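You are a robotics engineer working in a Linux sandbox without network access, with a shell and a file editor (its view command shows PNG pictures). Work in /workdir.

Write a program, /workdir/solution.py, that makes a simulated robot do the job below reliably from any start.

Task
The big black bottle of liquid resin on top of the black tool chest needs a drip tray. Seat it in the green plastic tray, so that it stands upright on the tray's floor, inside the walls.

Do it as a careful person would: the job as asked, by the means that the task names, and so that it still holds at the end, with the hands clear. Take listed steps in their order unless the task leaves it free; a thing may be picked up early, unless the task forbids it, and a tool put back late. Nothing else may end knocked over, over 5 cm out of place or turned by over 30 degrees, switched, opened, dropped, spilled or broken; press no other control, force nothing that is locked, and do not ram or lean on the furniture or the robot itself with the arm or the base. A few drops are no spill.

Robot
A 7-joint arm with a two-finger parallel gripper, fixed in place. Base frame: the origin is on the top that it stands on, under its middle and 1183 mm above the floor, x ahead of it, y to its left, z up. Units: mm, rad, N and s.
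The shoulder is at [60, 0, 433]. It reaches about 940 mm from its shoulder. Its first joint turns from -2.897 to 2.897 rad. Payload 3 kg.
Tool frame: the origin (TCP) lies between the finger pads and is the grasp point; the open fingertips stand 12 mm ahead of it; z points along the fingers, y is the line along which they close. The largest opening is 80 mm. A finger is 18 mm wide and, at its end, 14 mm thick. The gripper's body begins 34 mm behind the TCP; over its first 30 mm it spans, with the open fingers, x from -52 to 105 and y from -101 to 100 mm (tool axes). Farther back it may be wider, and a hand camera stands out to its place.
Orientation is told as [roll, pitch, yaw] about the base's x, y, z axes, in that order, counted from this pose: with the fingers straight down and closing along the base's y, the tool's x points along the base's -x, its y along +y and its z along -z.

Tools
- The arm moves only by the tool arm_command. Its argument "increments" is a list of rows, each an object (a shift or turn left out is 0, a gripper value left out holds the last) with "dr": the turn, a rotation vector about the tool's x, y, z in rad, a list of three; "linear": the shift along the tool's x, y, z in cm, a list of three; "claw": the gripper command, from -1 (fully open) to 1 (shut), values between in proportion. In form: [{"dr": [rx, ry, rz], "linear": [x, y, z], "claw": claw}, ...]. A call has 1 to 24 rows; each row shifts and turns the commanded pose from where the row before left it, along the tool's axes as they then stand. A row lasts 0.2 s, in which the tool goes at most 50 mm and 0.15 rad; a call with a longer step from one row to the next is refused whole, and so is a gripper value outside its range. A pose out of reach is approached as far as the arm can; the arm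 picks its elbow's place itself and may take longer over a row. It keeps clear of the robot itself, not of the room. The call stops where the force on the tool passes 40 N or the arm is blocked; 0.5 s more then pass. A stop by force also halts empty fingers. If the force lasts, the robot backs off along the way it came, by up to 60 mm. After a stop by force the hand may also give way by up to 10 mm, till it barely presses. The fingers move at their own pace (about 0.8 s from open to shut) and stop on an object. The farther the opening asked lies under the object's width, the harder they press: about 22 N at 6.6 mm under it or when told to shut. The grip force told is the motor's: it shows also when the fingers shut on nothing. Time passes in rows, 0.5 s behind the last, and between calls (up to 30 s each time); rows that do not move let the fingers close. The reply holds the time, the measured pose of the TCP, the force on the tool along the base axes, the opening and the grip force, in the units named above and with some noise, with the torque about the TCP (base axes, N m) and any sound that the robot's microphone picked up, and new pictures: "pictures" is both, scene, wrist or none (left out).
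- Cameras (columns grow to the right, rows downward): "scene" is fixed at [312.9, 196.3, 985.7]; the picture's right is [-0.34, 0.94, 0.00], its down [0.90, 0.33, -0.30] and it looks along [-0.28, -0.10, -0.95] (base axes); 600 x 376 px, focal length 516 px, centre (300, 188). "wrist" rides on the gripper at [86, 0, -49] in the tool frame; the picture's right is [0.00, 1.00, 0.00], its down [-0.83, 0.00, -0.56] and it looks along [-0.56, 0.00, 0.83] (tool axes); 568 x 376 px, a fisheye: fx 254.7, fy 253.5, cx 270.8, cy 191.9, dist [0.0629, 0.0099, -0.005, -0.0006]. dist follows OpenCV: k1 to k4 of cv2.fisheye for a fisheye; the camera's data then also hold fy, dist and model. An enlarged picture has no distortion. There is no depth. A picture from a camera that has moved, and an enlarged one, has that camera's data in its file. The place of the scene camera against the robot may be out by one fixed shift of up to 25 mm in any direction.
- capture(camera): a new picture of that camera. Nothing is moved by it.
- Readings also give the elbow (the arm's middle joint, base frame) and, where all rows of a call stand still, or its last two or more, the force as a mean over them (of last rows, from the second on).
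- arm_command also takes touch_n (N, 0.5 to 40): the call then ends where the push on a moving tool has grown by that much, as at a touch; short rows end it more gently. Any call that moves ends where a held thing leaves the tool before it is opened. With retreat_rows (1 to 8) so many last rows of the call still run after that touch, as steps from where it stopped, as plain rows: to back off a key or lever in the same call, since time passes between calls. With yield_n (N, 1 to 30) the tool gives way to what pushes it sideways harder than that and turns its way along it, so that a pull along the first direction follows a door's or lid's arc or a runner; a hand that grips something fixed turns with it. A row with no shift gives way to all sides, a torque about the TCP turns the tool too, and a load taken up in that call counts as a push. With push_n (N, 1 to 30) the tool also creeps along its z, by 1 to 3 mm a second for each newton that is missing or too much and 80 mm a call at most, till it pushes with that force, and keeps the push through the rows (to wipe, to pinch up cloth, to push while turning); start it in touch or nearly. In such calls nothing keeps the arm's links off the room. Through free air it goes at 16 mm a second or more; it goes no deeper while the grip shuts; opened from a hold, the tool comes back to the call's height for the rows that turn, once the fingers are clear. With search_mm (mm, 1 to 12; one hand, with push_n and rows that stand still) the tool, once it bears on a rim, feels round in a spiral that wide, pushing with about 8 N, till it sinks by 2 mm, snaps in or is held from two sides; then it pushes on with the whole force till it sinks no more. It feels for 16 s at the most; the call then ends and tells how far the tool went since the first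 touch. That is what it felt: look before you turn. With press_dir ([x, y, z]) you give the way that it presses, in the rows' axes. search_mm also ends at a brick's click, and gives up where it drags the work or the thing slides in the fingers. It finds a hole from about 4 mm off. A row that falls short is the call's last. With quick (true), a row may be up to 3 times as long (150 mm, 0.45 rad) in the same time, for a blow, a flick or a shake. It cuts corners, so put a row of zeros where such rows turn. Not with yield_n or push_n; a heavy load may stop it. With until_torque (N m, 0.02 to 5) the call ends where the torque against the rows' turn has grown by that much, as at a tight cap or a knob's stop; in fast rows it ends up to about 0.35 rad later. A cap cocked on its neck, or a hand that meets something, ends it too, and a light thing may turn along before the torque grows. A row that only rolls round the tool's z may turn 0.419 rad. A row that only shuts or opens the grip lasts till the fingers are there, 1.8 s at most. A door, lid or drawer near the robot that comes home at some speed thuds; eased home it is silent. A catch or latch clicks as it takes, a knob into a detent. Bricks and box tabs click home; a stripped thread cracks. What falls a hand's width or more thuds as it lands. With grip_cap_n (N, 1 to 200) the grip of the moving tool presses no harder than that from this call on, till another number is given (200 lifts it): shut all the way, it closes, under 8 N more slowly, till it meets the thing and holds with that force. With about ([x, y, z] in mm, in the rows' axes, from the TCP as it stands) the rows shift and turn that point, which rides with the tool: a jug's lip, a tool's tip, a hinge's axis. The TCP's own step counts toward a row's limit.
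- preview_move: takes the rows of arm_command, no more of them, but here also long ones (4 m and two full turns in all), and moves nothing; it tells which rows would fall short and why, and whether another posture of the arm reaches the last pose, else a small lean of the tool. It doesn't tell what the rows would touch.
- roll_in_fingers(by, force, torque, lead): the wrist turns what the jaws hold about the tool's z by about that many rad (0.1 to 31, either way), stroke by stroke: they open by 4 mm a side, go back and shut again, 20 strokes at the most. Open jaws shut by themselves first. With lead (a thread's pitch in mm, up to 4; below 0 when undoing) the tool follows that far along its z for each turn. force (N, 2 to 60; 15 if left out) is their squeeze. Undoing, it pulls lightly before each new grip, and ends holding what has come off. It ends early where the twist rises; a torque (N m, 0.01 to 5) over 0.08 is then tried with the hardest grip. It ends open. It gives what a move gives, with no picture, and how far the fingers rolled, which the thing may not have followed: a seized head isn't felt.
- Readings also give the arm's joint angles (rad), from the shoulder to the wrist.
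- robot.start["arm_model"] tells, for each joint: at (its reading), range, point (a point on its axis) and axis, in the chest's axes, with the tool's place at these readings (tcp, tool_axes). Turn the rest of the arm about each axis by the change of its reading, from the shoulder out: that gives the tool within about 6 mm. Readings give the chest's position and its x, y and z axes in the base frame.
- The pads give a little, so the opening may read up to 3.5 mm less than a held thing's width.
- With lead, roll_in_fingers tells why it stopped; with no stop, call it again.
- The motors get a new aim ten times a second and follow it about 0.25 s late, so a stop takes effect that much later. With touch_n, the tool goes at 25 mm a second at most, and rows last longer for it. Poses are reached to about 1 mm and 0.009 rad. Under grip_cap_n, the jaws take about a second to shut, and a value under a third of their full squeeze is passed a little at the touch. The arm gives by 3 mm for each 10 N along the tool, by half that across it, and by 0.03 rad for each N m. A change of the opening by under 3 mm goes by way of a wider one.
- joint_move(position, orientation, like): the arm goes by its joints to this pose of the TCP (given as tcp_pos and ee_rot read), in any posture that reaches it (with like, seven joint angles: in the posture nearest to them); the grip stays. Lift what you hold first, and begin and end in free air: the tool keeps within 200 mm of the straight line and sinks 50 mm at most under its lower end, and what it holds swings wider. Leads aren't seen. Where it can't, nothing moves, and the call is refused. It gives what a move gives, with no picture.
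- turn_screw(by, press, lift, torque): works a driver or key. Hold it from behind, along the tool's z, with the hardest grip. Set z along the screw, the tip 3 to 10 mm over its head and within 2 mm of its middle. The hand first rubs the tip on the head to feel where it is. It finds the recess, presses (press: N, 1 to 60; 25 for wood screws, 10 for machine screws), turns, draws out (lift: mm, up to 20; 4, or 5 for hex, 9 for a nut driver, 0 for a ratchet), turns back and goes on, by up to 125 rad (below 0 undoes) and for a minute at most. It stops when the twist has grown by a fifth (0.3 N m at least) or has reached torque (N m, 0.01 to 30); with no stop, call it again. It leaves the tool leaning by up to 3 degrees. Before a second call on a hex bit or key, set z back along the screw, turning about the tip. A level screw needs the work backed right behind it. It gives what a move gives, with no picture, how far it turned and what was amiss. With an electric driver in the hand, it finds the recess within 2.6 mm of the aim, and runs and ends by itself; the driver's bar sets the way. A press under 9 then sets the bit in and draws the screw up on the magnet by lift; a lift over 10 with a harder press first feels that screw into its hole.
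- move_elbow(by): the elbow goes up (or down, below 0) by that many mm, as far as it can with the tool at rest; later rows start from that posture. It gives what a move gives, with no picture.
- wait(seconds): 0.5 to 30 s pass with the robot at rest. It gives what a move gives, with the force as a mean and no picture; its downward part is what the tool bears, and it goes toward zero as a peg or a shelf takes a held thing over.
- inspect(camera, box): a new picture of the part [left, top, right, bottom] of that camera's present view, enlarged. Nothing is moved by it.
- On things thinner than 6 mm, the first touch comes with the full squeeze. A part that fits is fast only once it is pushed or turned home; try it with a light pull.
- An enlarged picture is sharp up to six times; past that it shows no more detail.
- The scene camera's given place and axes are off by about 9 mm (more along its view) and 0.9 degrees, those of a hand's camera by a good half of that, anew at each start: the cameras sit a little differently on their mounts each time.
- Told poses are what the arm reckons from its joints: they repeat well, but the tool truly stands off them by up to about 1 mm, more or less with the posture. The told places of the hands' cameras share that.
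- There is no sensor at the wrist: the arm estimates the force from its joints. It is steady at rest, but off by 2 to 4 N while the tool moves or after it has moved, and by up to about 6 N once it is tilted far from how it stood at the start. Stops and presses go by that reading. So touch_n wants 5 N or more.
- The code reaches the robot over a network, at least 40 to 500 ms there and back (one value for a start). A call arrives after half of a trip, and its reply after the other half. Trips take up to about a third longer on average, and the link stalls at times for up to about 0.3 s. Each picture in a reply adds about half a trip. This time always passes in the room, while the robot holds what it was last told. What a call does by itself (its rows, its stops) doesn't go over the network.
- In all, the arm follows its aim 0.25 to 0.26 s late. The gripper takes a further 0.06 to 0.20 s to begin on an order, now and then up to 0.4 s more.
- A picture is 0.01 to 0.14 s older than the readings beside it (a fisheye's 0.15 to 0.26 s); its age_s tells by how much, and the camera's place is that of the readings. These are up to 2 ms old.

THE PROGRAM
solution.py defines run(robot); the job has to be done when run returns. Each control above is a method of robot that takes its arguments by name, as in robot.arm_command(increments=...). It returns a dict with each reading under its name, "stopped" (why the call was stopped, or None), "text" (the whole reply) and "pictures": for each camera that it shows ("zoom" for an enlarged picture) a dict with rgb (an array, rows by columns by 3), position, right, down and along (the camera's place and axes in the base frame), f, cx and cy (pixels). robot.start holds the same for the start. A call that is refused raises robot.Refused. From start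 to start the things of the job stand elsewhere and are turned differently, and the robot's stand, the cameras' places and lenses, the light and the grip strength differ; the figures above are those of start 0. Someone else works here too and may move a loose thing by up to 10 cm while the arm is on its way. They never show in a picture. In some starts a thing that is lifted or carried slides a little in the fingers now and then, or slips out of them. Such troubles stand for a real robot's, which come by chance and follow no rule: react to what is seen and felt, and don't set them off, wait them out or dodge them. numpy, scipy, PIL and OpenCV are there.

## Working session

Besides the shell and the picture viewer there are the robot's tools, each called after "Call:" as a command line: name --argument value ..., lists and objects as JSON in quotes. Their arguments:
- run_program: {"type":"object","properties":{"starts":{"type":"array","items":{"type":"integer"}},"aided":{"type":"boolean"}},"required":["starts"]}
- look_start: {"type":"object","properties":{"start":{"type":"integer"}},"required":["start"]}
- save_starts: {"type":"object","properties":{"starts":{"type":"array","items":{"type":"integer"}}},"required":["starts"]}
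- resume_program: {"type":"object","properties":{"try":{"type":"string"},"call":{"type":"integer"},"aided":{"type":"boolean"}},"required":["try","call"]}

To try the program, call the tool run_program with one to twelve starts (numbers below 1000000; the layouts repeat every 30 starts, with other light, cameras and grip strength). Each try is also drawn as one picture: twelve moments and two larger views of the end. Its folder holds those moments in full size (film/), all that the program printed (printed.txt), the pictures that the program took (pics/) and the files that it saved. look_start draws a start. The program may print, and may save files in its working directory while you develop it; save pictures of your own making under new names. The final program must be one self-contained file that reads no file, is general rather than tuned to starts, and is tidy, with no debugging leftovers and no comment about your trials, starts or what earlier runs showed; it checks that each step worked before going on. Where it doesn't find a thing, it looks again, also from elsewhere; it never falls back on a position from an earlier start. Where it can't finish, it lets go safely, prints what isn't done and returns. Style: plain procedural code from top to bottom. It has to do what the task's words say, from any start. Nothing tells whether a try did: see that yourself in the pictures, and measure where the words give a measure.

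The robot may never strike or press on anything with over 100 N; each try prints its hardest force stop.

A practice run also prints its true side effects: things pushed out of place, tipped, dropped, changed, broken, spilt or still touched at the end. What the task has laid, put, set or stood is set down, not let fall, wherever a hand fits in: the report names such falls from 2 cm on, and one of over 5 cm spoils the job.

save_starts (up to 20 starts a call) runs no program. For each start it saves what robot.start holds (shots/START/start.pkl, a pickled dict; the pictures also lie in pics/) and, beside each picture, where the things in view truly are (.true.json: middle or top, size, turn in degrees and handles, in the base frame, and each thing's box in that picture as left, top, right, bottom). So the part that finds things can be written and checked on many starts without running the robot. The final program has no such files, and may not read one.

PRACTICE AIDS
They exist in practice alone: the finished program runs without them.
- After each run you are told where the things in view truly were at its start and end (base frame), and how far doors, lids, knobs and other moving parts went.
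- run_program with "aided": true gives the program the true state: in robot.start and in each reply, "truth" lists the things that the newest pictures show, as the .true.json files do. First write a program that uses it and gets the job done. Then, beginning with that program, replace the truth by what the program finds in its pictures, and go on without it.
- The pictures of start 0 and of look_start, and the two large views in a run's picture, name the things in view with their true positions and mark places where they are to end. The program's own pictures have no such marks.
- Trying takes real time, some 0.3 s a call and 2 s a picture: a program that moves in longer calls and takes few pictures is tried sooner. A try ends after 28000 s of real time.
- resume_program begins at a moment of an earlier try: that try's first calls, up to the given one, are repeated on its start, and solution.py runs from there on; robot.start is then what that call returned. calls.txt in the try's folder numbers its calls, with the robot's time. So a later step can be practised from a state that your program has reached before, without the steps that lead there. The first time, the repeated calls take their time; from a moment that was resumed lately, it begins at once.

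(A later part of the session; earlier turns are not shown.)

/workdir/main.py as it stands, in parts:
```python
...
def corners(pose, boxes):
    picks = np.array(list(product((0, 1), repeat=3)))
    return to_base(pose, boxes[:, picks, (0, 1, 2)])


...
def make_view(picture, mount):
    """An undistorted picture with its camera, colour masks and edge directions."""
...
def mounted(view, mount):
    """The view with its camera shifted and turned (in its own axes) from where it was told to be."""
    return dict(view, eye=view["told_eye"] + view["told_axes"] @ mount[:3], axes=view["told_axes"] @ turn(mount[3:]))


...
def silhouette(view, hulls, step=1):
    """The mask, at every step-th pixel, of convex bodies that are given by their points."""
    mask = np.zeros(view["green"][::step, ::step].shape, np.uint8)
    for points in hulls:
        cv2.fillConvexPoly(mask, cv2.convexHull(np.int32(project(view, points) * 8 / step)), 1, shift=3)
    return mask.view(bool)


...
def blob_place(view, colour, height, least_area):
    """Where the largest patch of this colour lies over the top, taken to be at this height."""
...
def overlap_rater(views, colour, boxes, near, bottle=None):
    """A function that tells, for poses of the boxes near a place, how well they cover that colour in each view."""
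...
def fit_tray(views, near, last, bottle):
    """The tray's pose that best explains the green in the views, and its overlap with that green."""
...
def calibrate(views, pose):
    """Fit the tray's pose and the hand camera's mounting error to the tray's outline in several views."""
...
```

```bash
cd /workdir && sed -n 421,760p solution.py
```

```text
# ---------------------------------------------------------------- the arm's reach

def read_arm(start):
    """The arm's joints in the base frame and the hand camera in the tool frame."""
    model, camera = start["arm_model"], start["pictures"]["wrist"]
    axes, origin = np.array(start["chest axes"]), np.array(start["chest position"])
    low, high = np.array(model["range"]).T
    place, tool = tool_pose(start)
    return SimpleNamespace(
        at=np.array(model["at"]), low=low, high=high,
        tcp=np.array(model["tcp"]) @ axes + origin, tool=turn(turn_vector((model["tool_axes"] @ axes).T)),
        points=np.array(model["point"]) @ axes + origin, axes=unit(np.array(model["axis"]) @ axes),
        eye=(camera["position"] - place) @ tool, gaze=camera["along"] @ tool)


def tool_pose(reply):
    return np.array(reply["tcp_pos"]), Rotation.from_euler("xyz", reply["ee_rot"]).as_matrix() @ FINGERS_DOWN


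def hand_axes(heading, lean):
    """Tool axes with the camera's side toward heading and the fingers leaning that way by lean."""
    return turn(UP * (heading + np.pi)) @ turn((0, lean, 0)) @ FINGERS_DOWN


def rest_height(axes):
    """The height of the TCP at which a hand with these axes is above all things."""
    return max(GRIP_HEIGHT + APPROACH, FREE_HEIGHT + (HAND[:, 3] - HAND[:, :3] @ axes[2]).max())


def forward(arm, angles):
    """The tool pose at these joint angles, and a point and the axis of each joint."""
    shift, axes, points, joints = np.zeros(3), np.eye(3), [], []
    for point, joint, change in zip(arm.points, arm.axes, angles - arm.at):
        points.append(axes @ point + shift)
        joints.append(axes @ joint)
        axes = axes @ turn(joint * change)
        shift = points[-1] - axes @ point
    return axes @ arm.tcp + shift, axes @ arm.tool, np.array(points), np.array(joints)


def posture(arm, pose, angles, margin):
    """Joint angles for a tool pose, near the given ones or else with the elbow up; None if out of reach."""
    place, axes = pose
    if angles is None:
        azimuth = polar(place - 150 * axes[:, 2])[1]
        first = np.clip(azimuth, -2.6, 2.6)
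        angles = np.array([first, 0, azimuth - first, 2.5, 0, 0.7, 0])
        rest = forward(arm, angles)[1].T @ axes
        lowest = (arm.low[6] + arm.high[6]) / 2 - np.pi
        angles[6] = lowest + (np.arctan2(rest[1, 0] - rest[0, 1], rest[0, 0] + rest[1, 1]) - lowest) % (2 * np.pi)
    for _ in range(25):
        tcp, tool, points, joints = forward(arm, angles)
        error = np.r_[(place - tcp) / 300, cv2.Rodrigues(axes @ tool.T)[0].ravel()]
        if np.abs(error).max() < 2e-3:
            return angles
        rates = np.vstack([np.cross(joints, tcp - points).T / 300, joints.T])
        change = rates.T @ np.linalg.solve(rates @ rates.T + 1e-3 * np.eye(6), error)
        angles = np.clip(angles + change / max(1, np.abs(change).max() / 0.4), arm.low + margin, arm.high - margin)
    return None


def obstacles(job):
    solids = list(STAND)
    if job.tray is not None:
        solids.append((job.tray, TRAY[1:], 0))
    if job.paint is not None:
        solids.append((job.paint, np.array([[[0, 0, 0], [0, 0, 152]]]), 32))
    return solids


def clearance(job, angles, floor=0.0):
    """The least gap between the arm and the obstacles, or a level floor."""
    tcp, tool, points, _ = forward(job.arm, angles)
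    middles = np.vstack([HAND[:, :3] @ tool.T + tcp, np.linspace(points[3], points[5], 5)])
    radii = np.r_[HAND[:, 3], 90, 80, 80, 75, 70]
    return (np.minimum(distance(middles, obstacles(job)), middles[:, 2] - floor) - radii).min()


def passable(job, poses, gap, angles=None, floor=0.0):
    """The joint angles after these tool poses, or None. A small gap also lets the joints nearer to their limits."""
    for pose in poses:
        angles = posture(job.arm, pose, angles, JOINT_MARGIN * min(0.2 + gap / 8, 1))
        if angles is None or clearance(job, angles, floor) < gap:
            return None
    return angles


def standing_gap(feet, solids):
    """The gap between the solids and the upright bottle, for each place of its foot."""
    widened = [(pose, boxes, radius + BOTTLE_RADIUS) for pose, boxes, radius in solids]
    return distance(feet[..., None, :] + np.outer(np.arange(0, 126, 25), UP), widened).min(-1)


def fallen_gaps(job, feet, axes):
    """The gaps between the obstacles and four balls that fill the bottle, the cap's last, for each pose."""
    balls = feet[..., None, :] + np.array([[25], [60], [100], [GRIP_HEIGHT]]) * axes[..., None, :]
    return distance(balls, obstacles(job)) - (37, 37, 37, 24)


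def comes_free(job, feet, axes):
    """Whether the fallen bottle, which may touch things at first, stays clear of them through these poses."""
    gaps = fallen_gaps(job, feet, axes).min(-1)
    return all(gaps >= min(gaps[0] - 5, 10))


def overhang(job, places):
    """How far places lie outside the area that is known to be the top, because things have rested there."""
    rests = job.rests + list(corners(job.tray, TRAY[:1])[0]) + ([] if job.paint is None else [job.paint])
    sides = ConvexHull(np.array(rests)[:, :2]).equations
    return np.maximum((places[..., :2] @ sides[:, :2].T + sides[:, 2]).max(-1), 0)


# ---------------------------------------------------------------- moving and looking

def follow(job, poses, speed, **options):
    """Take the tool straight from pose to pose at speed mm/s. False if it was stopped or lost its hold."""
    place, axes = tool_pose(job.now)
    held, rows = holding(job), []
    for next_place, next_axes in poses:
        swing = turn_vector(axes.T @ next_axes)
        count = 1 + int(max(norm(next_place - place), 150 * norm(swing)) / (0.2 * speed))
        for _ in range(count):
            rows.append({"linear": ((next_place - place) @ axes / count / 10).tolist(), "dr": (swing / count).tolist()})
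            axes = axes @ turn(swing / count)
        place = next_place
    for first in range(0, len(rows), 24):
        job.now = job.robot.arm_command(increments=rows[first:first + 24], **options)
        if job.now["stopped"] or (held and not holding(job)):
            return False
    return True


def go_to_height(job, height, speed, **options):
    place, axes = tool_pose(job.now)
    return follow(job, [(place * (1, 1, 0) + height * UP, axes)], speed, **options)


def set_claw(job, claw):
    job.now = job.robot.arm_command(increments=[{"claw": claw}, {}, {}], grip_cap_n=FULL_GRIP)


def holding(job):
    return job.now["grasp_force"] > 5 and job.now["gripper_width"] > 20


def travel(job, goal):
    """Take the empty hand through free air to these joint angles. False if it did not get there."""
    legs = plan_travel(job, np.array(job.now["joint angles"]), goal)
    if legs is None:
        return False
    for a, b in legs:
        for angles in np.linspace(a, b, 2 + int(np.abs(b - a)[:4].sum() / 1.6))[1:]:
            place, axes = forward(job.arm, angles)[:2]
            orientation = Rotation.from_matrix(axes @ FINGERS_DOWN).as_euler("xyz")
            try:
                job.now = job.robot.joint_move(position=place.tolist(), orientation=orientation.tolist(),
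                                               like=angles.tolist())
            except job.robot.Refused:
                return False
            if job.now["stopped"]:
                return False
    return True


def scene_view(job):
    return make_view(job.robot.capture(camera="scene")["pictures"]["scene"], np.zeros(6))


def wrist_view(job):
    """The middle of the hand camera's picture, enlarged so that it has no distortion."""
    camera = job.robot.start["pictures"]["wrist"]
    half = 0.46 * min(camera["rgb"].shape[:2])
    box = [int(camera[middle] + side * half) for side in (-1, 1) for middle in ("cx", "cy")]
    view = make_view(job.robot.inspect(camera="wrist", box=box)["pictures"]["zoom"], job.mount)
    note_paint(job, view)
    return view


def look_at(job, target, span, spins):
    """Views of a place from about span away, with the hand spun by each angle from camera-inward."""
    azimuth = polar(target)[1]
    views = []
    for spin in spins:
        leans = (0.6, 0.4, 0.8, 1.0) if spin == 0 else (0.0, 0.2, 0.4, 0.6, 0.8, 1.0)
        for extra, lean in product((0, 60), leans):
            axes = hand_axes(azimuth + np.pi, lean) @ turn(UP * spin)
            place = target - axes @ (job.arm.eye + (span + extra) * job.arm.gaze)
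            angles = passable(job, [(place, axes)], 20, floor=FREE_HEIGHT)
            if angles is not None and travel(job, angles):
                views.append(wrist_view(job))
                break
    return views


def places_round(job):
    """Places all round the stand to look at when a thing is missing, the nearest to the hand first."""
    hand = polar(tool_pose(job.now)[0])[1]
    return [COLUMN + 350 * level(azimuth) + 50 * UP
            for azimuth in sorted(np.arange(-3.1, 1.8, 0.8), key=lambda azimuth: abs(azimuth - hand))]


# ---------------------------------------------------------------- finding the things

def measure_tray(job, near, bottle):
    """Look at the tray from three sides for its pose; the first time, this also calibrates the hand camera."""
    views = look_at(job, near * (1, 1, 0) + 35 * UP, 340, [0])
    near = blob_place(views[0], "green", 35, 1500) if views else None
    if near is None:
        return False
    views += look_at(job, near, 290, [1.5, -1.6])
    pose, mount = fit_tray(views, near, job.tray, bottle)[0], job.mount
    if job.tray is None:
        pose, mount = calibrate(views, pose)
    match = overlap_rater([mounted(view, mount) for view in views], "green", TRAY, pose, bottle)([pose])
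    if len(views) < 2 or match.min() < 0.55 or match.mean() < TRAY_MATCH:
        return False
    job.tray, job.mount = pose, mount
    return True


def find_tray(job, bottle=None):
    """Look for the tray where it last was, where the scene camera shows green, and then all round."""
    if job.tray is not None and measure_tray(job, job.tray, bottle):
        return True
    for place in places_round(job):
        near = blob_place(scene_view(job), "green", 35, 1500)
        if (near is not None and measure_tray(job, near, bottle)) or measure_tray(job, place, bottle):
            return True
    return False


def measure_bottle(job, near):
    """The bottle's pose, however it stands or lies, from two views of this place; None if it isn't there."""
    views = look_at(job, near * (1, 1, 0) + MIDDLE_HEIGHT * UP, 330, [-1.3, 0])
    for fallen in (False, True) if views else ():
        for bottle, _ in bottle_guesses(views, near, 220, fallen)[:1]:
            (foot, axis), match = refine_bottle(views, bottle, 3, 0.06)
            if match > BOTTLE_MATCH and upright(axis):
                ground = 0 if foot[2] < 15 else foot[2]
                return refine_bottle(views, ((foot + 140 * axis) * (1, 1, 0) + ground * UP, UP), 3, 0)[0]
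            if match > BOTTLE_MATCH:
                return foot, axis
    return None


def bottle_hints(job, likely):
    """Places to look for the bottle: the likely ones, what the scene camera suggests, then all round."""
    yield from likely
    for count, place in enumerate(places_round(job)):
        if count % 3 == 0:
            view = scene_view(job)
            guesses = bottle_guesses([view], COLUMN, WORK_RADIUS, False)
            if job.home is not None:
                guesses += bottle_guesses([view], likely[0], 400, True)
            for (foot, axis), _ in sorted(guesses, key=lambda guess: -guess[1])[:2]:
                yield foot + MIDDLE_HEIGHT * axis
        yield place


def find_bottle(job, likely):
    """The bottle's pose or None. Where it rests on the top is noted, and where it stands becomes its home."""
    for place in bottle_hints(job, likely):
        bottle = measure_bottle(job, place)
        if bottle is not None:
            job.rests += [point for point in rings(bottle, PROFILE[:2]) if point[2] < 6]
            if upright(bottle[1]) and bottle[0][2] < 15:
                job.home = bottle[0]
            return bottle
    return None


def seated(job, bottle):
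    foot, axis = bottle
    return upright(axis) and abs(foot[2]) < 15 and all(np.abs(to_local(job.tray, foot)[:2]) < TRAY_PLAY + 4)


# ---------------------------------------------------------------- planning

def cheapest_first(options):
    return [option for _, option in sorted(options, key=lambda pair: pair[0])]


def plan_travel(job, start, goal):
    """Legs in joint space that keep the hand above all things: direct, with the arm tucked in, or by a detour."""
    tucked = [np.array([q[0], -0.6, q[2], 2.6, 0, 1.25, q[6]]) for q in (start, goal)]
    scatter = np.random.default_rng(0).normal(size=(200, 1, 7)) * np.linspace(0.1, 0.7, 200)[:, None, None]
    detours = np.clip((start + goal) / 2 + scatter, job.arm.low + JOINT_MARGIN, job.arm.high - JOINT_MARGIN)
    gap = min(12, clearance(job, start, FREE_HEIGHT) - 3, clearance(job, goal, FREE_HEIGHT) - 3)
    for stops in ([], tucked[:1], tucked[1:], tucked, *detours):
        legs = list(zip([start, *stops], [*stops, goal]))
        if all(clearance(job, angles, FREE_HEIGHT - 10) >= gap for a, b in legs for angles in np.linspace(a, b, 25)):
            return legs
    return None


def tray_spots(job):
    """Places on the tray's middle line that the bottle can be lowered to, the best first."""
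    spots = to_base(job.tray, np.array([(0.0, y, 0) for y in (0, -10, 10, -20, 20, -30, 30)]))
    return cheapest_first(zip(-np.minimum(standing_gap(spots, STAND), 18), spots))[:3]


def routes(job, start, end):
    """Ways for the bottle's foot round the column and clear of all things; short, low ones over the top first."""
    (r0, a0), (r1, a1) = polar(start), polar(end)
    share = np.linspace(0, 1, 2 + int(np.hypot(r1 - r0, (a1 - a0) * (r0 + r1) / 2) / 22))
    found = []
    for bulge, early in product(range(-150, 151, 15), (1, 0.5)) if len(share) > 2 else [(0, 1)]:
        radii = np.maximum(r0 + (r1 - r0) * share + bulge * np.sin(np.pi * share ** early), min(r0, r1, 190))
        track = COLUMN + radii[:, None] * level(a0 + (a1 - a0) * share)
        legs = norm(np.diff(track, axis=0))
        needed = np.minimum(standing_gap(start, obstacles(job)) - 3 + 0.25 * np.r_[0, legs.cumsum()], 20)
        clear = standing_gap(track[:, None] + np.outer(CARRY_HEIGHTS, UP), obstacles(job)) > needed[:, None]
        tiers = np.maximum.accumulate(clear.argmax(1))[1:]
        for lowest in range(tiers[0], len(CARRY_HEIGHTS)) if clear[:, -1].all() else ():
            heights = CARRY_HEIGHTS[np.maximum(tiers, lowest)]
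            feet = np.repeat(track, 2, 0)[1:-1] + np.outer(np.repeat(heights, 2), UP)
            feet = feet[np.r_[True, norm(np.diff(feet, axis=0)) > 0]]
            found.append((legs @ (1 + heights / 60 + overhang(job, track[1:]) / 50) + 3 * heights[-1], feet))
    return cheapest_first(found)


def carry_ways(job, start, spots):
    ranked = [routes(job, start, spot) for spot in spots]
    return [ways[rank] for ways in ranked for rank in (0, 3, 10, 30) if rank < len(ways)]


def plan_carry(job, ways, axes, hang, angles, gap):
    """Tool poses that take the upright bottle along one of the ways; hang is its foot in the tool frame."""
    for twist, feet in product((0, 0.4, -0.4, 0.9, -0.9, 1.5, -1.5, 2.3, -2.3), ways):
        yaws = np.array([polar(foot)[1] for foot in feet]) + np.linspace(0, twist, len(feet))
        turned = [turn(UP * (yaw - yaws[0])) @ axes for yaw in yaws]
        poses = [(foot - tool @ hang, tool) for foot, tool in zip(feet, turned)]
        lowered = [(poses[-1][0] - share * feet[-1][2] * UP, turned[-1]) for share in (0.5, 1)]
        if passable(job, lowered, gap) is not None and passable(job, poses + lowered, gap, angles) is not None:
            return poses
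    return None


def plan_reach(job, poses, back, gap):
    """Joint angles in free air, toward back from the first pose, from which the arm gets through all and out."""
```

```bash
cd /workdir && sed -n 761,1100p solution.py
```

```text
    (first, first_axes), (last, last_axes) = poses[0], poses[-1]
    above = first + back * max(APPROACH, rest_height(first_axes) - first[2]) / max(back[2], 0.5)
    start = passable(job, [poses[0], (above, first_axes)], gap)
    way_in = [(place, first_axes) for place in np.linspace(above, first, 7)]
    rise = max(APPROACH, rest_height(last_axes) - last[2])
    way_out = [(place, last_axes) for place in np.linspace(last, last + rise * UP, 4)]
    return None if start is None or passable(job, way_in + poses + way_out, gap, start) is None else start


def plan_pick(job, foot):
    """Joint angles above the standing bottle and the plainest grip on its cap with which it can be carried."""
    inward = polar(foot)[1] + np.pi
    choices = list(product((0, 0.5, -0.5, 1, -1, 1.5, -1.5), (0, 0.2, 0.35, 0.5, 0.65, 0.8)))
    choices += [(np.pi + spin, -lean) for spin, lean in choices]
    ways = carry_ways(job, foot + CARRY_HEIGHTS[0] * UP, tray_spots(job))
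    choices.sort(key=lambda choice: np.abs(choice).sum())
    for (gap, allowed), (spin, lean) in product(((15, ways[:1]), (15, ways), (5, ways)), choices):
        axes = hand_axes(inward + spin, lean)
        poses = [(foot + GRIP_HEIGHT * UP, axes)]
        start = plan_reach(job, poses, UP, gap)
        if start is not None and plan_carry(job, allowed, axes, -GRIP_HEIGHT * UP @ axes, start, gap):
            return start, poses
    return None


def plan_righting(job, bottle, gap):
    """Joint angles above the fallen bottle's cap, and tool poses that drag it clear and tip it up over its rim.

    The fingers lean toward the foot by `first` and end at `last`; what the hand doesn't turn,
    the cap turns between the pads.
    """
    foot, axis = bottle
    tilt, heading = tilt_of(axis), np.arctan2(axis[1], axis[0])
    ahead = level(heading)
    dragged, tipped = np.clip([np.arange(13) / 3, np.arange(-3, 10) / 9], 0, 1)[..., None]
    axes = ahead * np.sin(tilt * (1 - tipped)) + UP * np.cos(tilt * (1 - tipped))
    to_rim = BOTTLE_RADIUS * np.cross(np.cross(UP, ahead), axes)
    rim = foot + to_rim[0]
    options = []
    for drag in (0, 25, 50, 85, 130) if rim[2] < 12 else ():
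        feet = rim - to_rim + drag * dragged * ahead - rim[2] * tipped * UP
        if not comes_free(job, feet, axes) or overhang(job, feet[-1]) > 2 * (12 - gap):
            continue
        cramped = 10 - min(standing_gap(feet[-1], obstacles(job)), 10)
        for side, first, last in product((1, -1), np.arange(-0.8, 1.1, 0.2), np.arange(-0.8, 0.9, 0.2)):
            pivot = tilt - first + last
            if -0.9 < tilt - first < 1.4 and pivot > -0.15:
                poses = [(cap, hand_axes(heading + np.pi * (side > 0), side * lean))
                         for cap, lean in zip(feet + GRIP_HEIGHT * axes, first + (last - first) * tipped[:, 0])]
                options.append((abs(pivot) + 0.3 * abs(last) + 0.4 * abs(first) + drag / 200 + 0.4 * cramped, poses))
    for poses in cheapest_first(options):
        start = plan_reach(job, poses, UP, gap)
        if start is not None:
            return start, poses
    return None


def open_places(job, middle, heading):
    """Places for the lying bottle's middle, each with its turn from heading, at which it can be stood up."""
    line = np.arange(-WORK_RADIUS, WORK_RADIUS, 45)
    x, y, swings = (grid.ravel() for grid in np.meshgrid(line, line, np.arange(-3, 3.1, 0.5)))
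    middles, axes = np.stack([x, y, 0 * x + BOTTLE_RADIUS], 1), level(heading + swings)
    feet = middles - MIDDLE_HEIGHT * axes
    gaps = fallen_gaps(job, feet, axes)
    costs = (0.15 * norm(middles - middle) + 12 * np.abs(swings) + np.maximum(90 - gaps, 0) @ (0.5, 0, 0, 1)
             + 0.5 * np.maximum(np.abs(norm(feet + GRIP_HEIGHT * axes - COLUMN) - 450) - 100, 0))
    good = (gaps.min(1) > 12) & (overhang(job, middles) == 0)
    for k in cheapest_first(zip(costs[good], np.flatnonzero(good)))[:40]:
        if plan_righting(job, (feet[k], axes[k]), 8):
            yield middles[k], swings[k]


def fallen_grips(job, middle, axis):
    """Reachable grips across the fallen bottle's body or cap: (offset from its middle, tool axes, radius there)."""
    heading, pitch = np.arctan2(axis[1], axis[0]), np.pi / 2 - tilt_of(axis)
    holds = [(along, BOTTLE_RADIUS) for along in (0, -25, 25, -55)] + [(GRIP_HEIGHT - MIDDLE_HEIGHT, CAP_RADIUS)]
    grips = []
    for (along, radius), lean, roll, side in product(holds, (0, 0.5, -0.5), (0, 0.25, -0.25, 0.45, -0.45), (1, -1)):
        axes = turn(axis * roll) @ hand_axes(heading + np.pi * (side > 0), lean - side * pitch)
        offset = along * axis - 5 * axes[:, 2]
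        if plan_reach(job, [(middle + offset, axes)], -axes[:, 2], 3) is not None:
            grips.append((offset, axes, radius))
    return grips


def plan_shift(job, bottle):
    """Joint angles above the fallen bottle, tool poses that drag or lift it into the open, and the radius held."""
    foot, axis = bottle
    middle, heading, pitch = foot + MIDDLE_HEIGHT * axis, np.arctan2(axis[1], axis[0]), np.pi / 2 - tilt_of(axis)
    grips = fallen_grips(job, middle, axis)
    shares = np.r_[0, np.linspace(0, 1, 14), 1]
    for goal, swing in open_places(job, middle, heading) if grips else ():
        turns = np.array([turn(UP * swing * s) @ turn(level(heading + np.pi / 2) * pitch * s) for s in shares])
        for lift in (4, 45, 90, 120):
            middles = middle + np.outer(shares, (goal - middle) * (1, 1, 0)) + lift * UP
            middles[0], middles[-1] = middle, goal
            if not comes_free(job, middles - MIDDLE_HEIGHT * turns @ axis, turns @ axis):
                continue
            for offset, axes, radius in (grip for grip in grips if lift < 10 or norm(grip[0]) < 30):
                poses = list(zip(middles + turns @ offset, turns @ axes))
                start = plan_reach(job, poses, -axes[:, 2], 3)
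                if start is not None:
                    return start, poses, radius
    return None


# ---------------------------------------------------------------- the steps; each returns what went wrong, or None

def take_hold(job, bottle, start, poses, radius):
    """Go to the start angles, correct the poses by a last look, and grip a part of this radius at the first."""
    if not travel(job, start):
        return "the arm did not get above the bottle"
    (foot, _), match = refine_bottle([wrist_view(job)], bottle, 4, 0)
    poses[:] = [(place + foot - bottle[0], axes) for place, axes in poses]
    if match < 0.8 * BOTTLE_MATCH or norm(foot - bottle[0]) > 12 or passable(job, poses[:1], 0, start) is None:
        return "things have moved"
    if not follow(job, poses[:1], 25, touch_n=8) and norm(tool_pose(job.now)[0] - poses[0][0]) > 5:
        return "the hand met something on its way to the bottle"
    set_claw(job, 1)
    if not holding(job) or abs(job.now["gripper_width"] + 1 - 2 * radius) > 5.5:
        set_claw(job, -1)
        return "the fingers did not close on the bottle as they should"
    return None


def shift_into_open(job, bottle):
    """Lay the fallen bottle where the hand has room to stand it up."""
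    plan = plan_shift(job, bottle)
    trouble = take_hold(job, bottle, *plan) if plan else OUT_OF_REACH
    if trouble:
        return trouble
    moved = follow(job, plan[1][1:-1], 50)
    if holding(job):
        go_to_height(job, BOTTLE_RADIUS - 5, 15, touch_n=8)
    set_claw(job, -1)
    return None if moved else "the fallen bottle did not get into the open"


def stand_up(job, bottle):
    """Tip the fallen bottle up, gripping so lightly that its cap can turn; or else make room for that."""
    plan = plan_righting(job, bottle, 12) or plan_righting(job, bottle, 2)
    if plan is None:
        return shift_into_open(job, bottle)
    trouble = take_hold(job, bottle, *plan, CAP_RADIUS)
    if trouble:
        return trouble
    tipped = follow(job, plan[1][1:], 50, grip_cap_n=LIGHT_GRIP)
    set_claw(job, -1)
    return None if tipped else "the fallen bottle did not come up"


def pick_up(job, bottle):
    """Take the standing bottle by its cap and lift it a little."""
    plan = plan_pick(job, bottle[0])
    trouble = take_hold(job, bottle, *plan, CAP_RADIUS) if plan else OUT_OF_REACH
    if trouble:
        return trouble
    lifted = go_to_height(job, job.now["tcp_pos"][2] + CARRY_HEIGHTS[0], 60)
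    if not holding(job):
        return "the bottle slipped out while it was lifted"
    return None if lifted else "the bottle caught on something"


def held_bottle(job, view):
    """The pose of the bottle as it hangs in the fingers. If it isn't seen, the grip is read anew."""
    plumb = (tool_pose(job.now)[0] - GRIP_HEIGHT * UP, UP)
    fits = [refine_bottle([view], (plumb[0] - slid * UP, UP), 4, 0.1) for slid in (0, 12, 24)]
    (foot, axis), match = max(fits, key=lambda fit: fit[1])
    if match < 0.8 * BOTTLE_MATCH:
        set_claw(job, 1)
        return plumb
    # From above, a slight lean can hardly be told from none, so only half of it is believed.
    believed = unit(axis + UP) if tilt_of(axis) < 0.06 else axis
    return foot + 120 * (axis - believed), believed


def carry(job, bottle, spots, short_by=0):
    """Bring the held bottle, upright, above one of the spots, or that far short of it."""
    if not holding(job):
        return "the bottle slipped out"
    foot, axis = bottle
    place, axes = tool_pose(job.now)
    righted = turn(unit(np.cross(axis, UP)) * tilt_of(axis)) @ axes
    ways, angles = carry_ways(job, foot, spots), np.array(job.now["joint angles"])
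    for tool, gap in product((righted, axes), (15, 1)):
        poses = plan_carry(job, ways, tool, (foot - place) @ axes, angles, gap)
        if poses:
            poses = [pose for pose in poses if norm((pose[0] - poses[-1][0])[:2]) >= short_by]
            arrived = follow(job, poses, 60) and norm(tool_pose(job.now)[0] - poses[-1][0]) < 8
            if not holding(job):
                return "the bottle slipped out while it was carried"
            return None if arrived else "the arm stopped short with the bottle"
    return "there is no clear way to carry the bottle"


def bring_over_tray(job):
    """Carry, look, and correct until the bottle is seen to hang over the tray's floor."""
    for look in range(8):
        view = wrist_view(job)
        foot, axis = held_bottle(job, view)
        if look == 0 and holding(job) and job.now["tcp_pos"][2] > foot[2] + PROFILE[-1, 1]:
            return "the bottle slid and is held only by the rim of its cap"
        match = note_tray(job, view, (foot, axis))
        spots = tray_spots(job)
        to_go = min(norm((foot - spot)[:2]) for spot in spots)
        if to_go < 5 and upright(axis):
            return None if match > 0.5 else "the tray isn't seen under the bottle"
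        trouble = carry(job, (foot, axis), spots, SIGHT if to_go > SIGHT + 70 else 0)
        if trouble:
            return trouble
    return "the bottle did not come to hang upright over the tray"


def set_down(job):
    """Lower the bottle until it bears on something, and let go only if that is lower than the tray's walls."""
    hover = job.now["tcp_pos"][2]
    if holding(job):
        go_to_height(job, GRIP_HEIGHT + 15, 25, touch_n=6)
    for _ in range(5):
        before = job.now["tcp_pos"][2]
        touched = holding(job) and not go_to_height(job, GRIP_HEIGHT - 15, 10, touch_n=6)
        if not touched or before - job.now["tcp_pos"][2] < 2:
            break
    if not holding(job):
        return "the bottle slipped out while it was lowered"
    if not touched or job.now["tcp_pos"][2] > GRIP_HEIGHT + 36:
        go_to_height(job, hover, 50)
        return "the bottle did not come down on a floor"
    set_claw(job, -1)
    return None


def free_hand(job):
    """Get the open hand into free air; a bottle that is still held is first put back where it stood."""
    if holding(job) and job.home is not None:
        above_home = norm((tool_pose(job.now)[0] - job.home)[:2]) < 10
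        if above_home or carry(job, held_bottle(job, wrist_view(job)), [job.home]) is None:
            set_down(job)
    if holding(job):
        go_to_height(job, BOTTLE_RADIUS, 20, touch_n=7)
    if job.now["gripper_width"] < 77:
        set_claw(job, -1)
    place, axes = tool_pose(job.now)
    if place[2] < rest_height(axes) - 5:
        go_to_height(job, rest_height(axes), 70)


def seat_bottle(job):
    """Act on the bottle as it is found and look again, until it has been set down and is seen in the tray."""
    overview = make_view(job.robot.start["pictures"]["scene"], np.zeros(6))
    note_paint(job, overview)
    if not find_tray(job):
        return "the green tray wasn't found"
    bottle = find_bottle(job, [foot for (foot, _), _ in bottle_guesses([overview], COLUMN, WORK_RADIUS, False)[:1]])
    troubles = []
    while len(troubles) < ATTEMPTS and troubles[-3:] != [OUT_OF_REACH] * 3:
        if bottle is None:
            return "the resin bottle wasn't found"
        if upright(bottle[1]):
            trouble = pick_up(job, bottle) or bring_over_tray(job) or set_down(job)
        else:
            trouble = stand_up(job, bottle)
        free_hand(job)
        bottle = find_bottle(job, [tool_pose(job.now)[0], bottle[0]])
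        if not find_tray(job, bottle):
            return "the green tray wasn't found again"
        if trouble is None and bottle is not None and seated(job, bottle):
            return None
        troubles.append(trouble or "the bottle doesn't stand in the tray")
        print("Not yet:", troubles[-1])
    return troubles[-1]


def run(robot):
    job = SimpleNamespace(robot=robot, now=robot.start, arm=read_arm(robot.start), mount=np.zeros(6),
                          tray=None, paint=None, paint_views=[], home=None, rests=[np.zeros(3)])
    try:
        trouble = seat_bottle(job)
    except robot.Refused as refusal:
        trouble = f"the robot refused a call ({refusal})"
        free_hand(job)
    if trouble:
        print(f"Not done, the bottle is not seated in the tray: {trouble}.")
    else:
        print("The bottle stands in the tray.")
```

Call:
run_program --starts '[210,211,212,213,214,215,216,217,218,219,220,221]' --aided false

```text
start 210: the program ran to its end; ended at 104 s after 58 calls; force stops 0; side effects: none; picture: runs/018_start210/film.png
truly, at the start (base frame, mm): resin bottle middle [300.0, 27.0, 88.0], turned 135.0 degrees; parts bin middle [134.0, 290.0, 38.0], turned 31.0 degrees; acrylic paint bottle middle [455.0, 269.0, 75.0], turned 64.0 degrees
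truly, at the end (base frame, mm): resin bottle middle [133.0, 290.0, 90.0], turned -156.0 degrees; parts bin middle [134.0, 290.0, 38.0], turned 31.0 degrees; acrylic paint bottle middle [455.0, 269.0, 75.0], turned 64.0 degrees
truly, parts that move: tool chest sixth drawer slides from 0 (shut) to 360 (open) mm: 0 at the start, 0 to 0 on the way, 0 at the end
Not yet: the bottle slid and is held only by the rim of its cap
The bottle stands in the tray.

start 211: the program ran to its end; ended at 70 s after 36 calls; force stops 0; side effects: none; picture: runs/018_start211/film.png
truly, at the start (base frame, mm): resin bottle middle [236.0, 156.0, 88.0], turned 70.0 degrees; parts bin middle [337.0, 354.0, 38.0], turned 82.0 degrees; acrylic paint bottle middle [614.0, 286.0, 75.0], turned 64.0 degrees
truly, at the end (base frame, mm): resin bottle middle [337.0, 355.0, 90.0], turned 81.0 degrees; parts bin middle [337.0, 354.0, 38.0], turned 82.0 degrees; acrylic paint bottle middle [614.0, 286.0, 75.0], turned 64.0 degrees
truly, parts that move: tool chest sixth drawer slides from 0 (shut) to 360 (open) mm: 0 at the start, 0 to 0 on the way, 0 at the end
The bottle stands in the tray.

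start 212: the program ran to its end; ended at 102 s after 52 calls; force stops 0; side effects: none; picture: runs/018_start212/film.png
truly, at the start (base frame, mm): resin bottle middle [79.0, -225.0, 88.0], turned -154.0 degrees; parts bin middle [287.0, -143.0, 38.0], turned 52.0 degrees; acrylic paint bottle middle [134.0, -320.0, 75.0], turned -26.0 degrees
truly, at the end (base frame, mm): resin bottle middle [284.0, -141.0, 90.0], turned -89.0 degrees; parts bin middle [287.0, -143.0, 38.0], turned 52.0 degrees; acrylic paint bottle middle [134.0, -320.0, 75.0], turned -26.0 degrees
truly, parts that move: tool chest sixth drawer slides from 0 (shut) to 360 (open) mm: 0 at the start, 0 to 0 on the way, 0 at the end
Not yet: the bottle slipped out while it was lifted
The bottle stands in the tray.

start 213: the program ran to its end; ended at 88 s after 41 calls; force stops 0; side effects: none; picture: runs/018_start213/film.png
truly, at the start (base frame, mm): resin bottle middle [85.0, -240.0, 88.0], turned 135.0 degrees; parts bin middle [480.0, -36.0, 38.0], turned 107.0 degrees; acrylic paint bottle middle [498.0, -232.0, 75.0], turned 19.0 degrees
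truly, at the end (base frame, mm): resin bottle middle [480.0, -37.0, 90.0], turned -146.0 degrees; parts bin middle [480.0, -36.0, 38.0], turned 107.0 degrees; acrylic paint bottle middle [498.0, -232.0, 75.0], turned 19.0 degrees
truly, parts that move: tool chest sixth drawer slides from 0 (shut) to 360 (open) mm: 0 at the start, 0 to 0 on the way, 0 at the end; tool chest fifth drawer slides from 0 (shut) to 360 (open) mm: 0 at the start, 0 to 0 on the way, 0 at the end
The bottle stands in the tray.

start 214: the program ran to its end; ended at 66 s after 35 calls; force stops 0; side effects: none; picture: runs/018_start214/film.png
truly, at the start (base frame, mm): resin bottle middle [26.0, -178.0, 88.0], turned -87.0 degrees; parts bin middle [178.0, -167.0, 38.0], turned 149.0 degrees
truly, at the end (base frame, mm): resin bottle middle [167.0, -186.0, 90.0], turned -46.0 degrees; parts bin middle [178.0, -167.0, 38.0], turned 149.0 degrees; acrylic paint bottle middle [-20.0, -473.0, 75.0], turned -71.0 degrees
truly, parts that move: tool chest sixth drawer slides from 0 (shut) to 360 (open) mm: 0 at the start, 0 to 0 on the way, 0 at the end
The bottle stands in the tray.

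start 215: the program ran to its end; ended at 82 s after 41 calls; force stops 0; side effects: none; picture: runs/018_start215/film.png
truly, at the start (base frame, mm): resin bottle middle [85.0, -209.0, 88.0], turned -128.0 degrees; parts bin middle [223.0, 284.0, 38.0], turned 138.0 degrees; acrylic paint bottle middle [409.0, 81.0, 75.0], turned 64.0 degrees
truly, at the end (base frame, mm): resin bottle middle [222.0, 284.0, 90.0], turned 11.0 degrees; parts bin middle [223.0, 284.0, 38.0], turned 138.0 degrees; acrylic paint bottle middle [409.0, 81.0, 75.0], turned 64.0 degrees
truly, parts that move: tool chest sixth drawer slides from 0 (shut) to 360 (open) mm: 0 at the start, 0 to 0 on the way, 0 at the end
The bottle stands in the tray.

start 216: the program ran to its end; ended at 67 s after 35 calls; force stops 0; side effects: none; picture: runs/018_start216/film.png
truly, at the start (base frame, mm): resin bottle middle [282.0, -179.0, 88.0], turned -144.0 degrees; parts bin middle [341.0, 40.0, 38.0], turned 20.0 degrees; acrylic paint bottle middle [514.0, -232.0, 75.0], turned 19.0 degrees
truly, at the end (base frame, mm): resin bottle middle [341.0, 37.0, 90.0], turned -97.0 degrees; parts bin middle [341.0, 40.0, 38.0], turned 20.0 degrees; acrylic paint bottle middle [514.0, -232.0, 75.0], turned 19.0 degrees
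truly, parts that move: tool chest sixth drawer slides from 0 (shut) to 360 (open) mm: 0 at the start, 0 to 0 on the way, 0 at the end
The bottle stands in the tray.

start 217: the program ran to its end; ended at 257 s after 120 calls; force stops 0; side effects: none; picture: runs/018_start217/film.png
truly, at the start (base frame, mm): resin bottle middle [243.0, 43.0, 88.0], turned 15.0 degrees; parts bin middle [517.0, 134.0, 38.0], turned -101.0 degrees
truly, at the end (base frame, mm): resin bottle middle [518.0, 129.0, 90.0], turned 16.0 degrees; parts bin middle [517.0, 134.0, 38.0], turned -101.0 degrees; acrylic paint bottle middle [455.0, -82.0, 75.0], turned 19.0 degrees
truly, parts that move: tool chest sixth drawer slides from 0 (shut) to 360 (open) mm: 0 at the start, 0 to 0 on the way, 0 at the end
The bottle stands in the tray.

start 218: the program ran to its end; ended at 74 s after 41 calls; force stops 0; side effects: none; picture: runs/018_start218/film.png
truly, at the start (base frame, mm): resin bottle middle [206.0, 70.0, 88.0], turned 130.0 degrees; parts bin middle [370.0, 402.0, 38.0], turned -132.0 degrees
truly, at the end (base frame, mm): resin bottle middle [370.0, 405.0, 90.0], turned 157.0 degrees; parts bin middle [370.0, 402.0, 38.0], turned -132.0 degrees; acrylic paint bottle middle [465.0, 137.0, 75.0], turned 64.0 degrees
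truly, parts that move: tool chest sixth drawer slides from 0 (shut) to 360 (open) mm: 0 at the start, 0 to 0 on the way, 0 at the end
The bottle stands in the tray.

start 219: the program ran to its end; ended at 84 s after 39 calls; force stops 0; side effects: none; picture: runs/018_start219/film.png
truly, at the start (base frame, mm): resin bottle middle [191.0, -128.0, 88.0], turned -159.0 degrees; parts bin middle [512.0, 114.0, 38.0], turned -30.0 degrees
truly, at the end (base frame, mm): resin bottle middle [512.0, 115.0, 90.0], turned -100.0 degrees; parts bin middle [512.0, 114.0, 38.0], turned -30.0 degrees; acrylic paint bottle middle [473.0, -180.0, 75.0], turned 19.0 degrees
truly, parts that move: tool chest sixth drawer slides from 0 (shut) to 360 (open) mm: 0 at the start, 0 to 0 on the way, 0 at the end
The bottle stands in the tray.

start 220: the program ran to its end; ended at 79 s after 40 calls; force stops 0; side effects: none; picture: runs/018_start220/film.png
truly, at the start (base frame, mm): resin bottle middle [62.0, -250.0, 88.0], turned -155.0 degrees; parts bin middle [48.0, -558.0, 38.0], turned 125.0 degrees; acrylic paint bottle middle [-132.0, -496.0, 75.0], turned -71.0 degrees
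truly, at the end (base frame, mm): resin bottle middle [48.0, -559.0, 90.0], turned -157.0 degrees; parts bin middle [48.0, -558.0, 38.0], turned 125.0 degrees; acrylic paint bottle middle [-132.0, -496.0, 75.0], turned -71.0 degrees
truly, parts that move: tool chest sixth drawer slides from 0 (shut) to 360 (open) mm: 0 at the start, 0 to 0 on the way, 0 at the end
The bottle stands in the tray.

start 221: the program ran to its end; ended at 76 s after 39 calls; force stops 0; side effects: none; picture: runs/018_start221/film.png
truly, at the start (base frame, mm): resin bottle middle [260.0, -11.0, 88.0], turned 9.0 degrees; parts bin middle [391.0, 309.0, 38.0], turned -165.0 degrees; acrylic paint bottle middle [544.0, 216.0, 75.0], turned 64.0 degrees
truly, at the end (base frame, mm): resin bottle middle [393.0, 311.0, 90.0], turned 55.0 degrees; parts bin middle [391.0, 309.0, 38.0], turned -165.0 degrees; acrylic paint bottle middle [544.0, 216.0, 75.0], turned 64.0 degrees
truly, parts that move: tool chest sixth drawer slides from 0 (shut) to 360 (open) mm: 0 at the start, 0 to 0 on the way, 0 at the end
The bottle stands in the tray.
```

View /workdir/runs/018_start217/film.png

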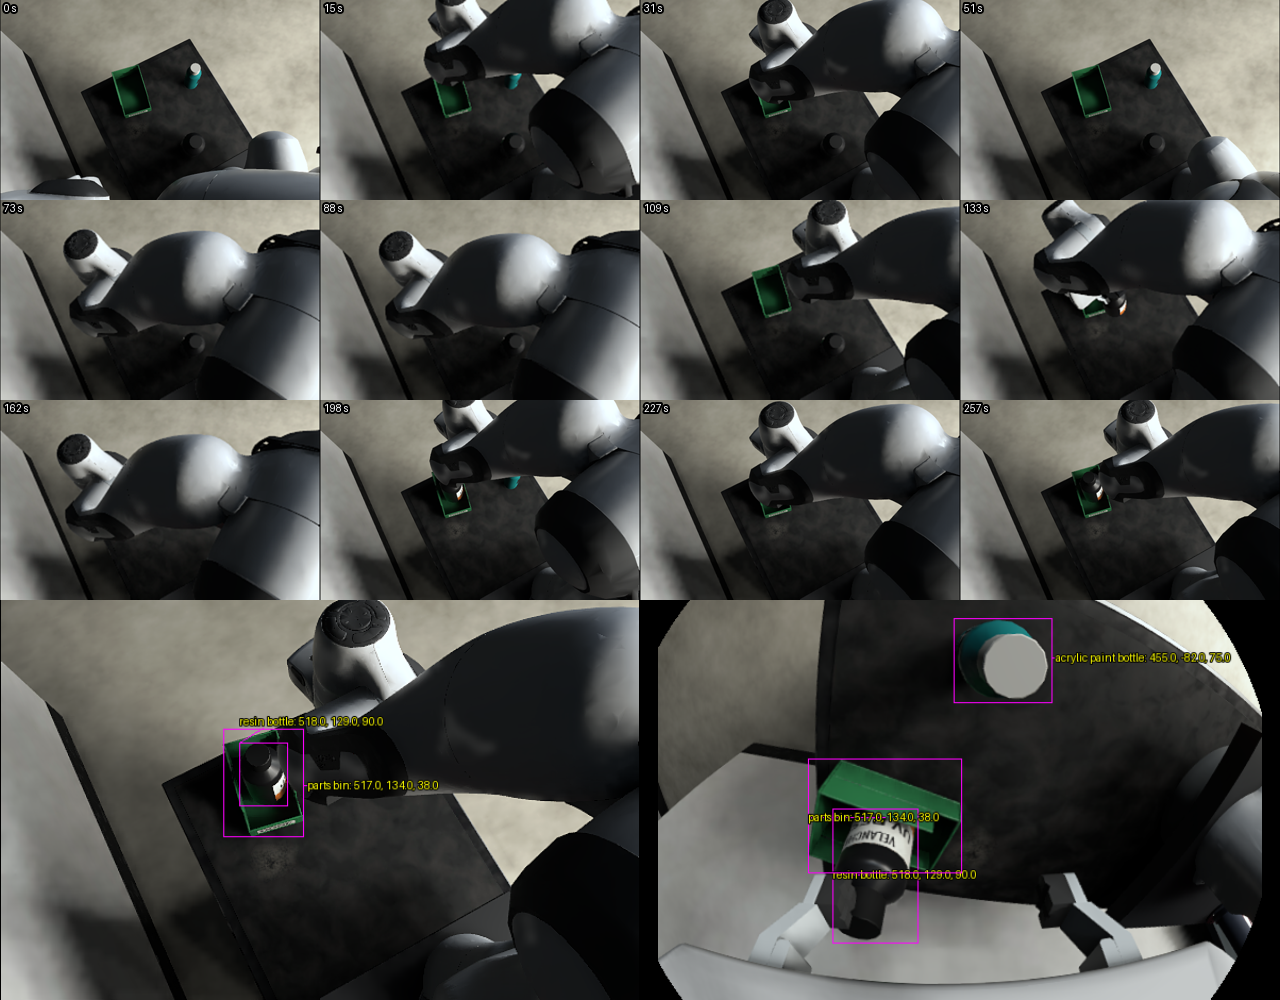

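```bash
cd /workdir && cut -c1-200 runs/018_start217/calls.txt; ls runs/018_start217/pics | head -100
```

```text
1 0.2 s capture
2 2.9 s joint_move
3 4.7 s joint_move
4 4.9 s inspect
5 9.1 s joint_move
6 9.4 s inspect
7 15.2 s joint_move
8 15.5 s inspect
9 19.7 s joint_move
10 20.0 s inspect
11 23.4 s joint_move
12 23.7 s inspect
13 29.6 s joint_move
14 29.9 s inspect
15 31.0 s capture
16 34.6 s joint_move
17 34.9 s inspect
18 38.3 s joint_move
19 38.6 s inspect
20 44.4 s joint_move
21 44.6 s inspect
22 47.8 s joint_move
23 50.0 s joint_move
24 50.3 s inspect
25 50.8 s capture
26 53.1 s joint_move
27 55.2 s joint_move
28 55.5 s inspect
29 59.0 s joint_move
30 59.3 s inspect
31 65.0 s joint_move
32 65.3 s inspect
33 69.5 s joint_move
34 69.7 s inspect
35 73.2 s joint_move
36 73.5 s inspect
37 79.3 s joint_move
38 79.5 s inspect
39 80.6 s capture
40 84.2 s joint_move
41 84.4 s inspect
42 87.9 s joint_move
43 88.2 s inspect
44 93.9 s joint_move
45 94.2 s inspect
46 98.4 s joint_move
47 98.6 s inspect
48 101.0 s joint_move
49 103.1 s joint_move
50 103.4 s inspect
51 109.3 s joint_move
52 109.6 s inspect
53 113.3 s joint_move
54 113.6 s inspect
55 116.9 s joint_move
56 117.1 s inspect
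57 119.3 s joint_move
58 119.6 s inspect
59 123.2 s arm_command
60 125.2 s arm_command
61 126.8 s arm_command
62 127.0 s inspect
63 133.2 s arm_command
64 136.3 s arm_command
65 136.6 s inspect
66 141.9 s arm_command
67 144.4 s arm_command
68 145.7 s arm_command
69 147.5 s arm_command
70 149.3 s arm_command
71 152.3 s joint_move
72 152.6 s inspect
73 155.9 s joint_move
74 156.2 s inspect
75 157.9 s joint_move
76 158.2 s inspect
77 161.7 s joint_move
78 161.9 s inspect
79 167.7 s joint_move
80 168.0 s inspect
81 169.1 s capture
82 172.6 s joint_move
83 172.9 s inspect
84 176.4 s joint_move
85 176.6 s inspect
86 182.5 s joint_move
87 182.8 s inspect
88 187.0 s joint_move
89 187.2 s inspect
90 190.7 s joint_move
91 191.0 s inspect
92 196.8 s joint_move
93 197.1 s inspect
94 198.2 s capture
95 201.8 s joint_move
96 202.0 s inspect
97 205.5 s joint_move
98 205.8 s inspect
99 211.7 s joint_move
100 211.9 s inspect
101 216.2 s joint_move
102 216.5 s inspect
103 219.9 s joint_move
104 220.2 s inspect
105 226.1 s joint_move
106 226.3 s inspect
107 227.5 s capture
108 231.0 s joint_move
109 231.3 s inspect
110 234.8 s joint_move
111 235.1 s inspect
112 241.0 s joint_move
113 241.2 s inspect
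114 245.5 s joint_move
115 245.8 s inspect
116 248.2 s joint_move
117 250.3 s joint_move
118 250.5 s inspect
119 256.5 s joint_move
120 256.7 s inspect
000_scene.json
000_scene.png
000_wrist.json
000_wrist.png
001_scene.json
001_scene.png
004_zoom.json
004_zoom.png
007_zoom.json
007_zoom.png
010_zoom.json
010_zoom.png
012_zoom.json
012_zoom.png
015_zoom.json
015_zoom.png
018_zoom.json
018_zoom.png
019_scene.json
019_scene.png
021_zoom.json
021_zoom.png
024_zoom.json
024_zoom.png
027_zoom.json
027_zoom.png
031_zoom.json
031_zoom.png
032_scene.json
032_scene.png
035_zoom.json
035_zoom.png
038_zoom.json
038_zoom.png
041_zoom.json
041_zoom.png
043_zoom.json
043_zoom.png
046_zoom.json
046_zoom.png
049_zoom.json
049_zoom.png
050_scene.json
050_scene.png
052_zoom.json
052_zoom.png
055_zoom.json
055_zoom.png
058_zoom.json
058_zoom.png
060_zoom.json
060_zoom.png
064_zoom.json
064_zoom.png
067_zoom.json
067_zoom.png
069_zoom.json
069_zoom.png
072_zoom.json
072_zoom.png
074_zoom.json
074_zoom.png
079_zoom.json
079_zoom.png
083_zoom.json
083_zoom.png
092_zoom.json
092_zoom.png
094_zoom.json
094_zoom.png
096_zoom.json
096_zoom.png
099_zoom.json
099_zoom.png
101_zoom.json
101_zoom.png
102_scene.json
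102_scene.png
104_zoom.json
104_zoom.png
106_zoom.json
106_zoom.png
109_zoom.json
109_zoom.png
111_zoom.json
111_zoom.png
113_zoom.json
113_zoom.png
116_zoom.json
116_zoom.png
117_scene.json
117_scene.png
119_zoom.json
119_zoom.png
121_zoom.json
121_zoom.png
124_zoom.json
124_zoom.png
126_zoom.json
126_zoom.png
```

```bash
cd /workdir && cat runs/018_start217/pics/004_zoom.json; ls *.py; cat > dbg_tray.py <<'E'
import sys, json, numpy as np, cv2
from PIL import Image
import main as M
def load(d,n):
    j=json.load(open(f"{d}/pics/{n}.json")); 
    j["rgb"]=np.array(Image.open(f"{d}/pics/{n}.png").convert("RGB")); return j
if __name__=="__main__":
    d=sys.argv[1]; names=sys.argv[2:]
    pics=[load(d,n+"_zoom") for n in names]
    views=[M.make_view(p,np.zeros(6)) for p in pics]
    near=M.blob_place(views[0],"green",35,1500)
    pose,m=M.fit_tray(views,near,None,None); print(near,pose,m)
    pose,mount=M.calibrate(views,pose); print(pose,mount)
    vs=[M.mounted(v,mount) for v in views]
    print(M.overlap_rater(vs,"green",M.TRAY,pose)([pose]))
    rows=[]
    for p,v in zip(pics,vs):
        a=p["rgb"].copy(); b=np.uint8(255*(a/255.)**0.5); c=b.copy(); c[v["green"]]=(255,0,255)
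        s=M.silhouette(v,M.corners(pose,M.TRAY)).astype(np.uint8)
        cv2.drawContours(c,cv2.findContours(s,cv2.RETR_LIST,cv2.CHAIN_APPROX_NONE)[0],-1,(255,255,0),1)
        rows.append(np.vstack([cv2.resize(x,(450,450)) for x in (a,c)]))
    Image.fromarray(np.hstack(rows)).save("dbg_tray.png")
E
python3 dbg_tray.py runs/018_start217 004 007 010
```

```text
{"position": [514.4, 143.1, 374.8], "right": [-0.3039, 0.9527, 0.0021], "down": [0.9527, 0.3039, -0.0037], "along": [-0.0042, 0.0009, -1.0], "f": 309.8, "cx": 285.6, "cy": 285.8, "age_s": 0.233}caltune.py
chest.py
crops.py
drill.py
drill2.py
drill3.py
explore.py
geo.py
harness.py
kin.py
main.py
main_v1.py
main_v2.py
main_v3.py
main_v4.py
main_v5.py
off.py
ov.py
painttest.py
plantest.py
sheet.py
showcal.py
solution.py
t.py
t2.py
t3.py
vis.py
[523.16362357 139.81999573  35.        ] [516.50979837 132.17492087   4.50524578] 0.6286453633215391
[516.54969092 132.99853735   4.52686804] [ 1.40325031e+00  1.91296973e+00 -1.86753837e+01  1.03348379e-03
  1.70715678e-03 -1.64413951e-04]
[[0.63885233 0.4121965  0.96909407]]
```

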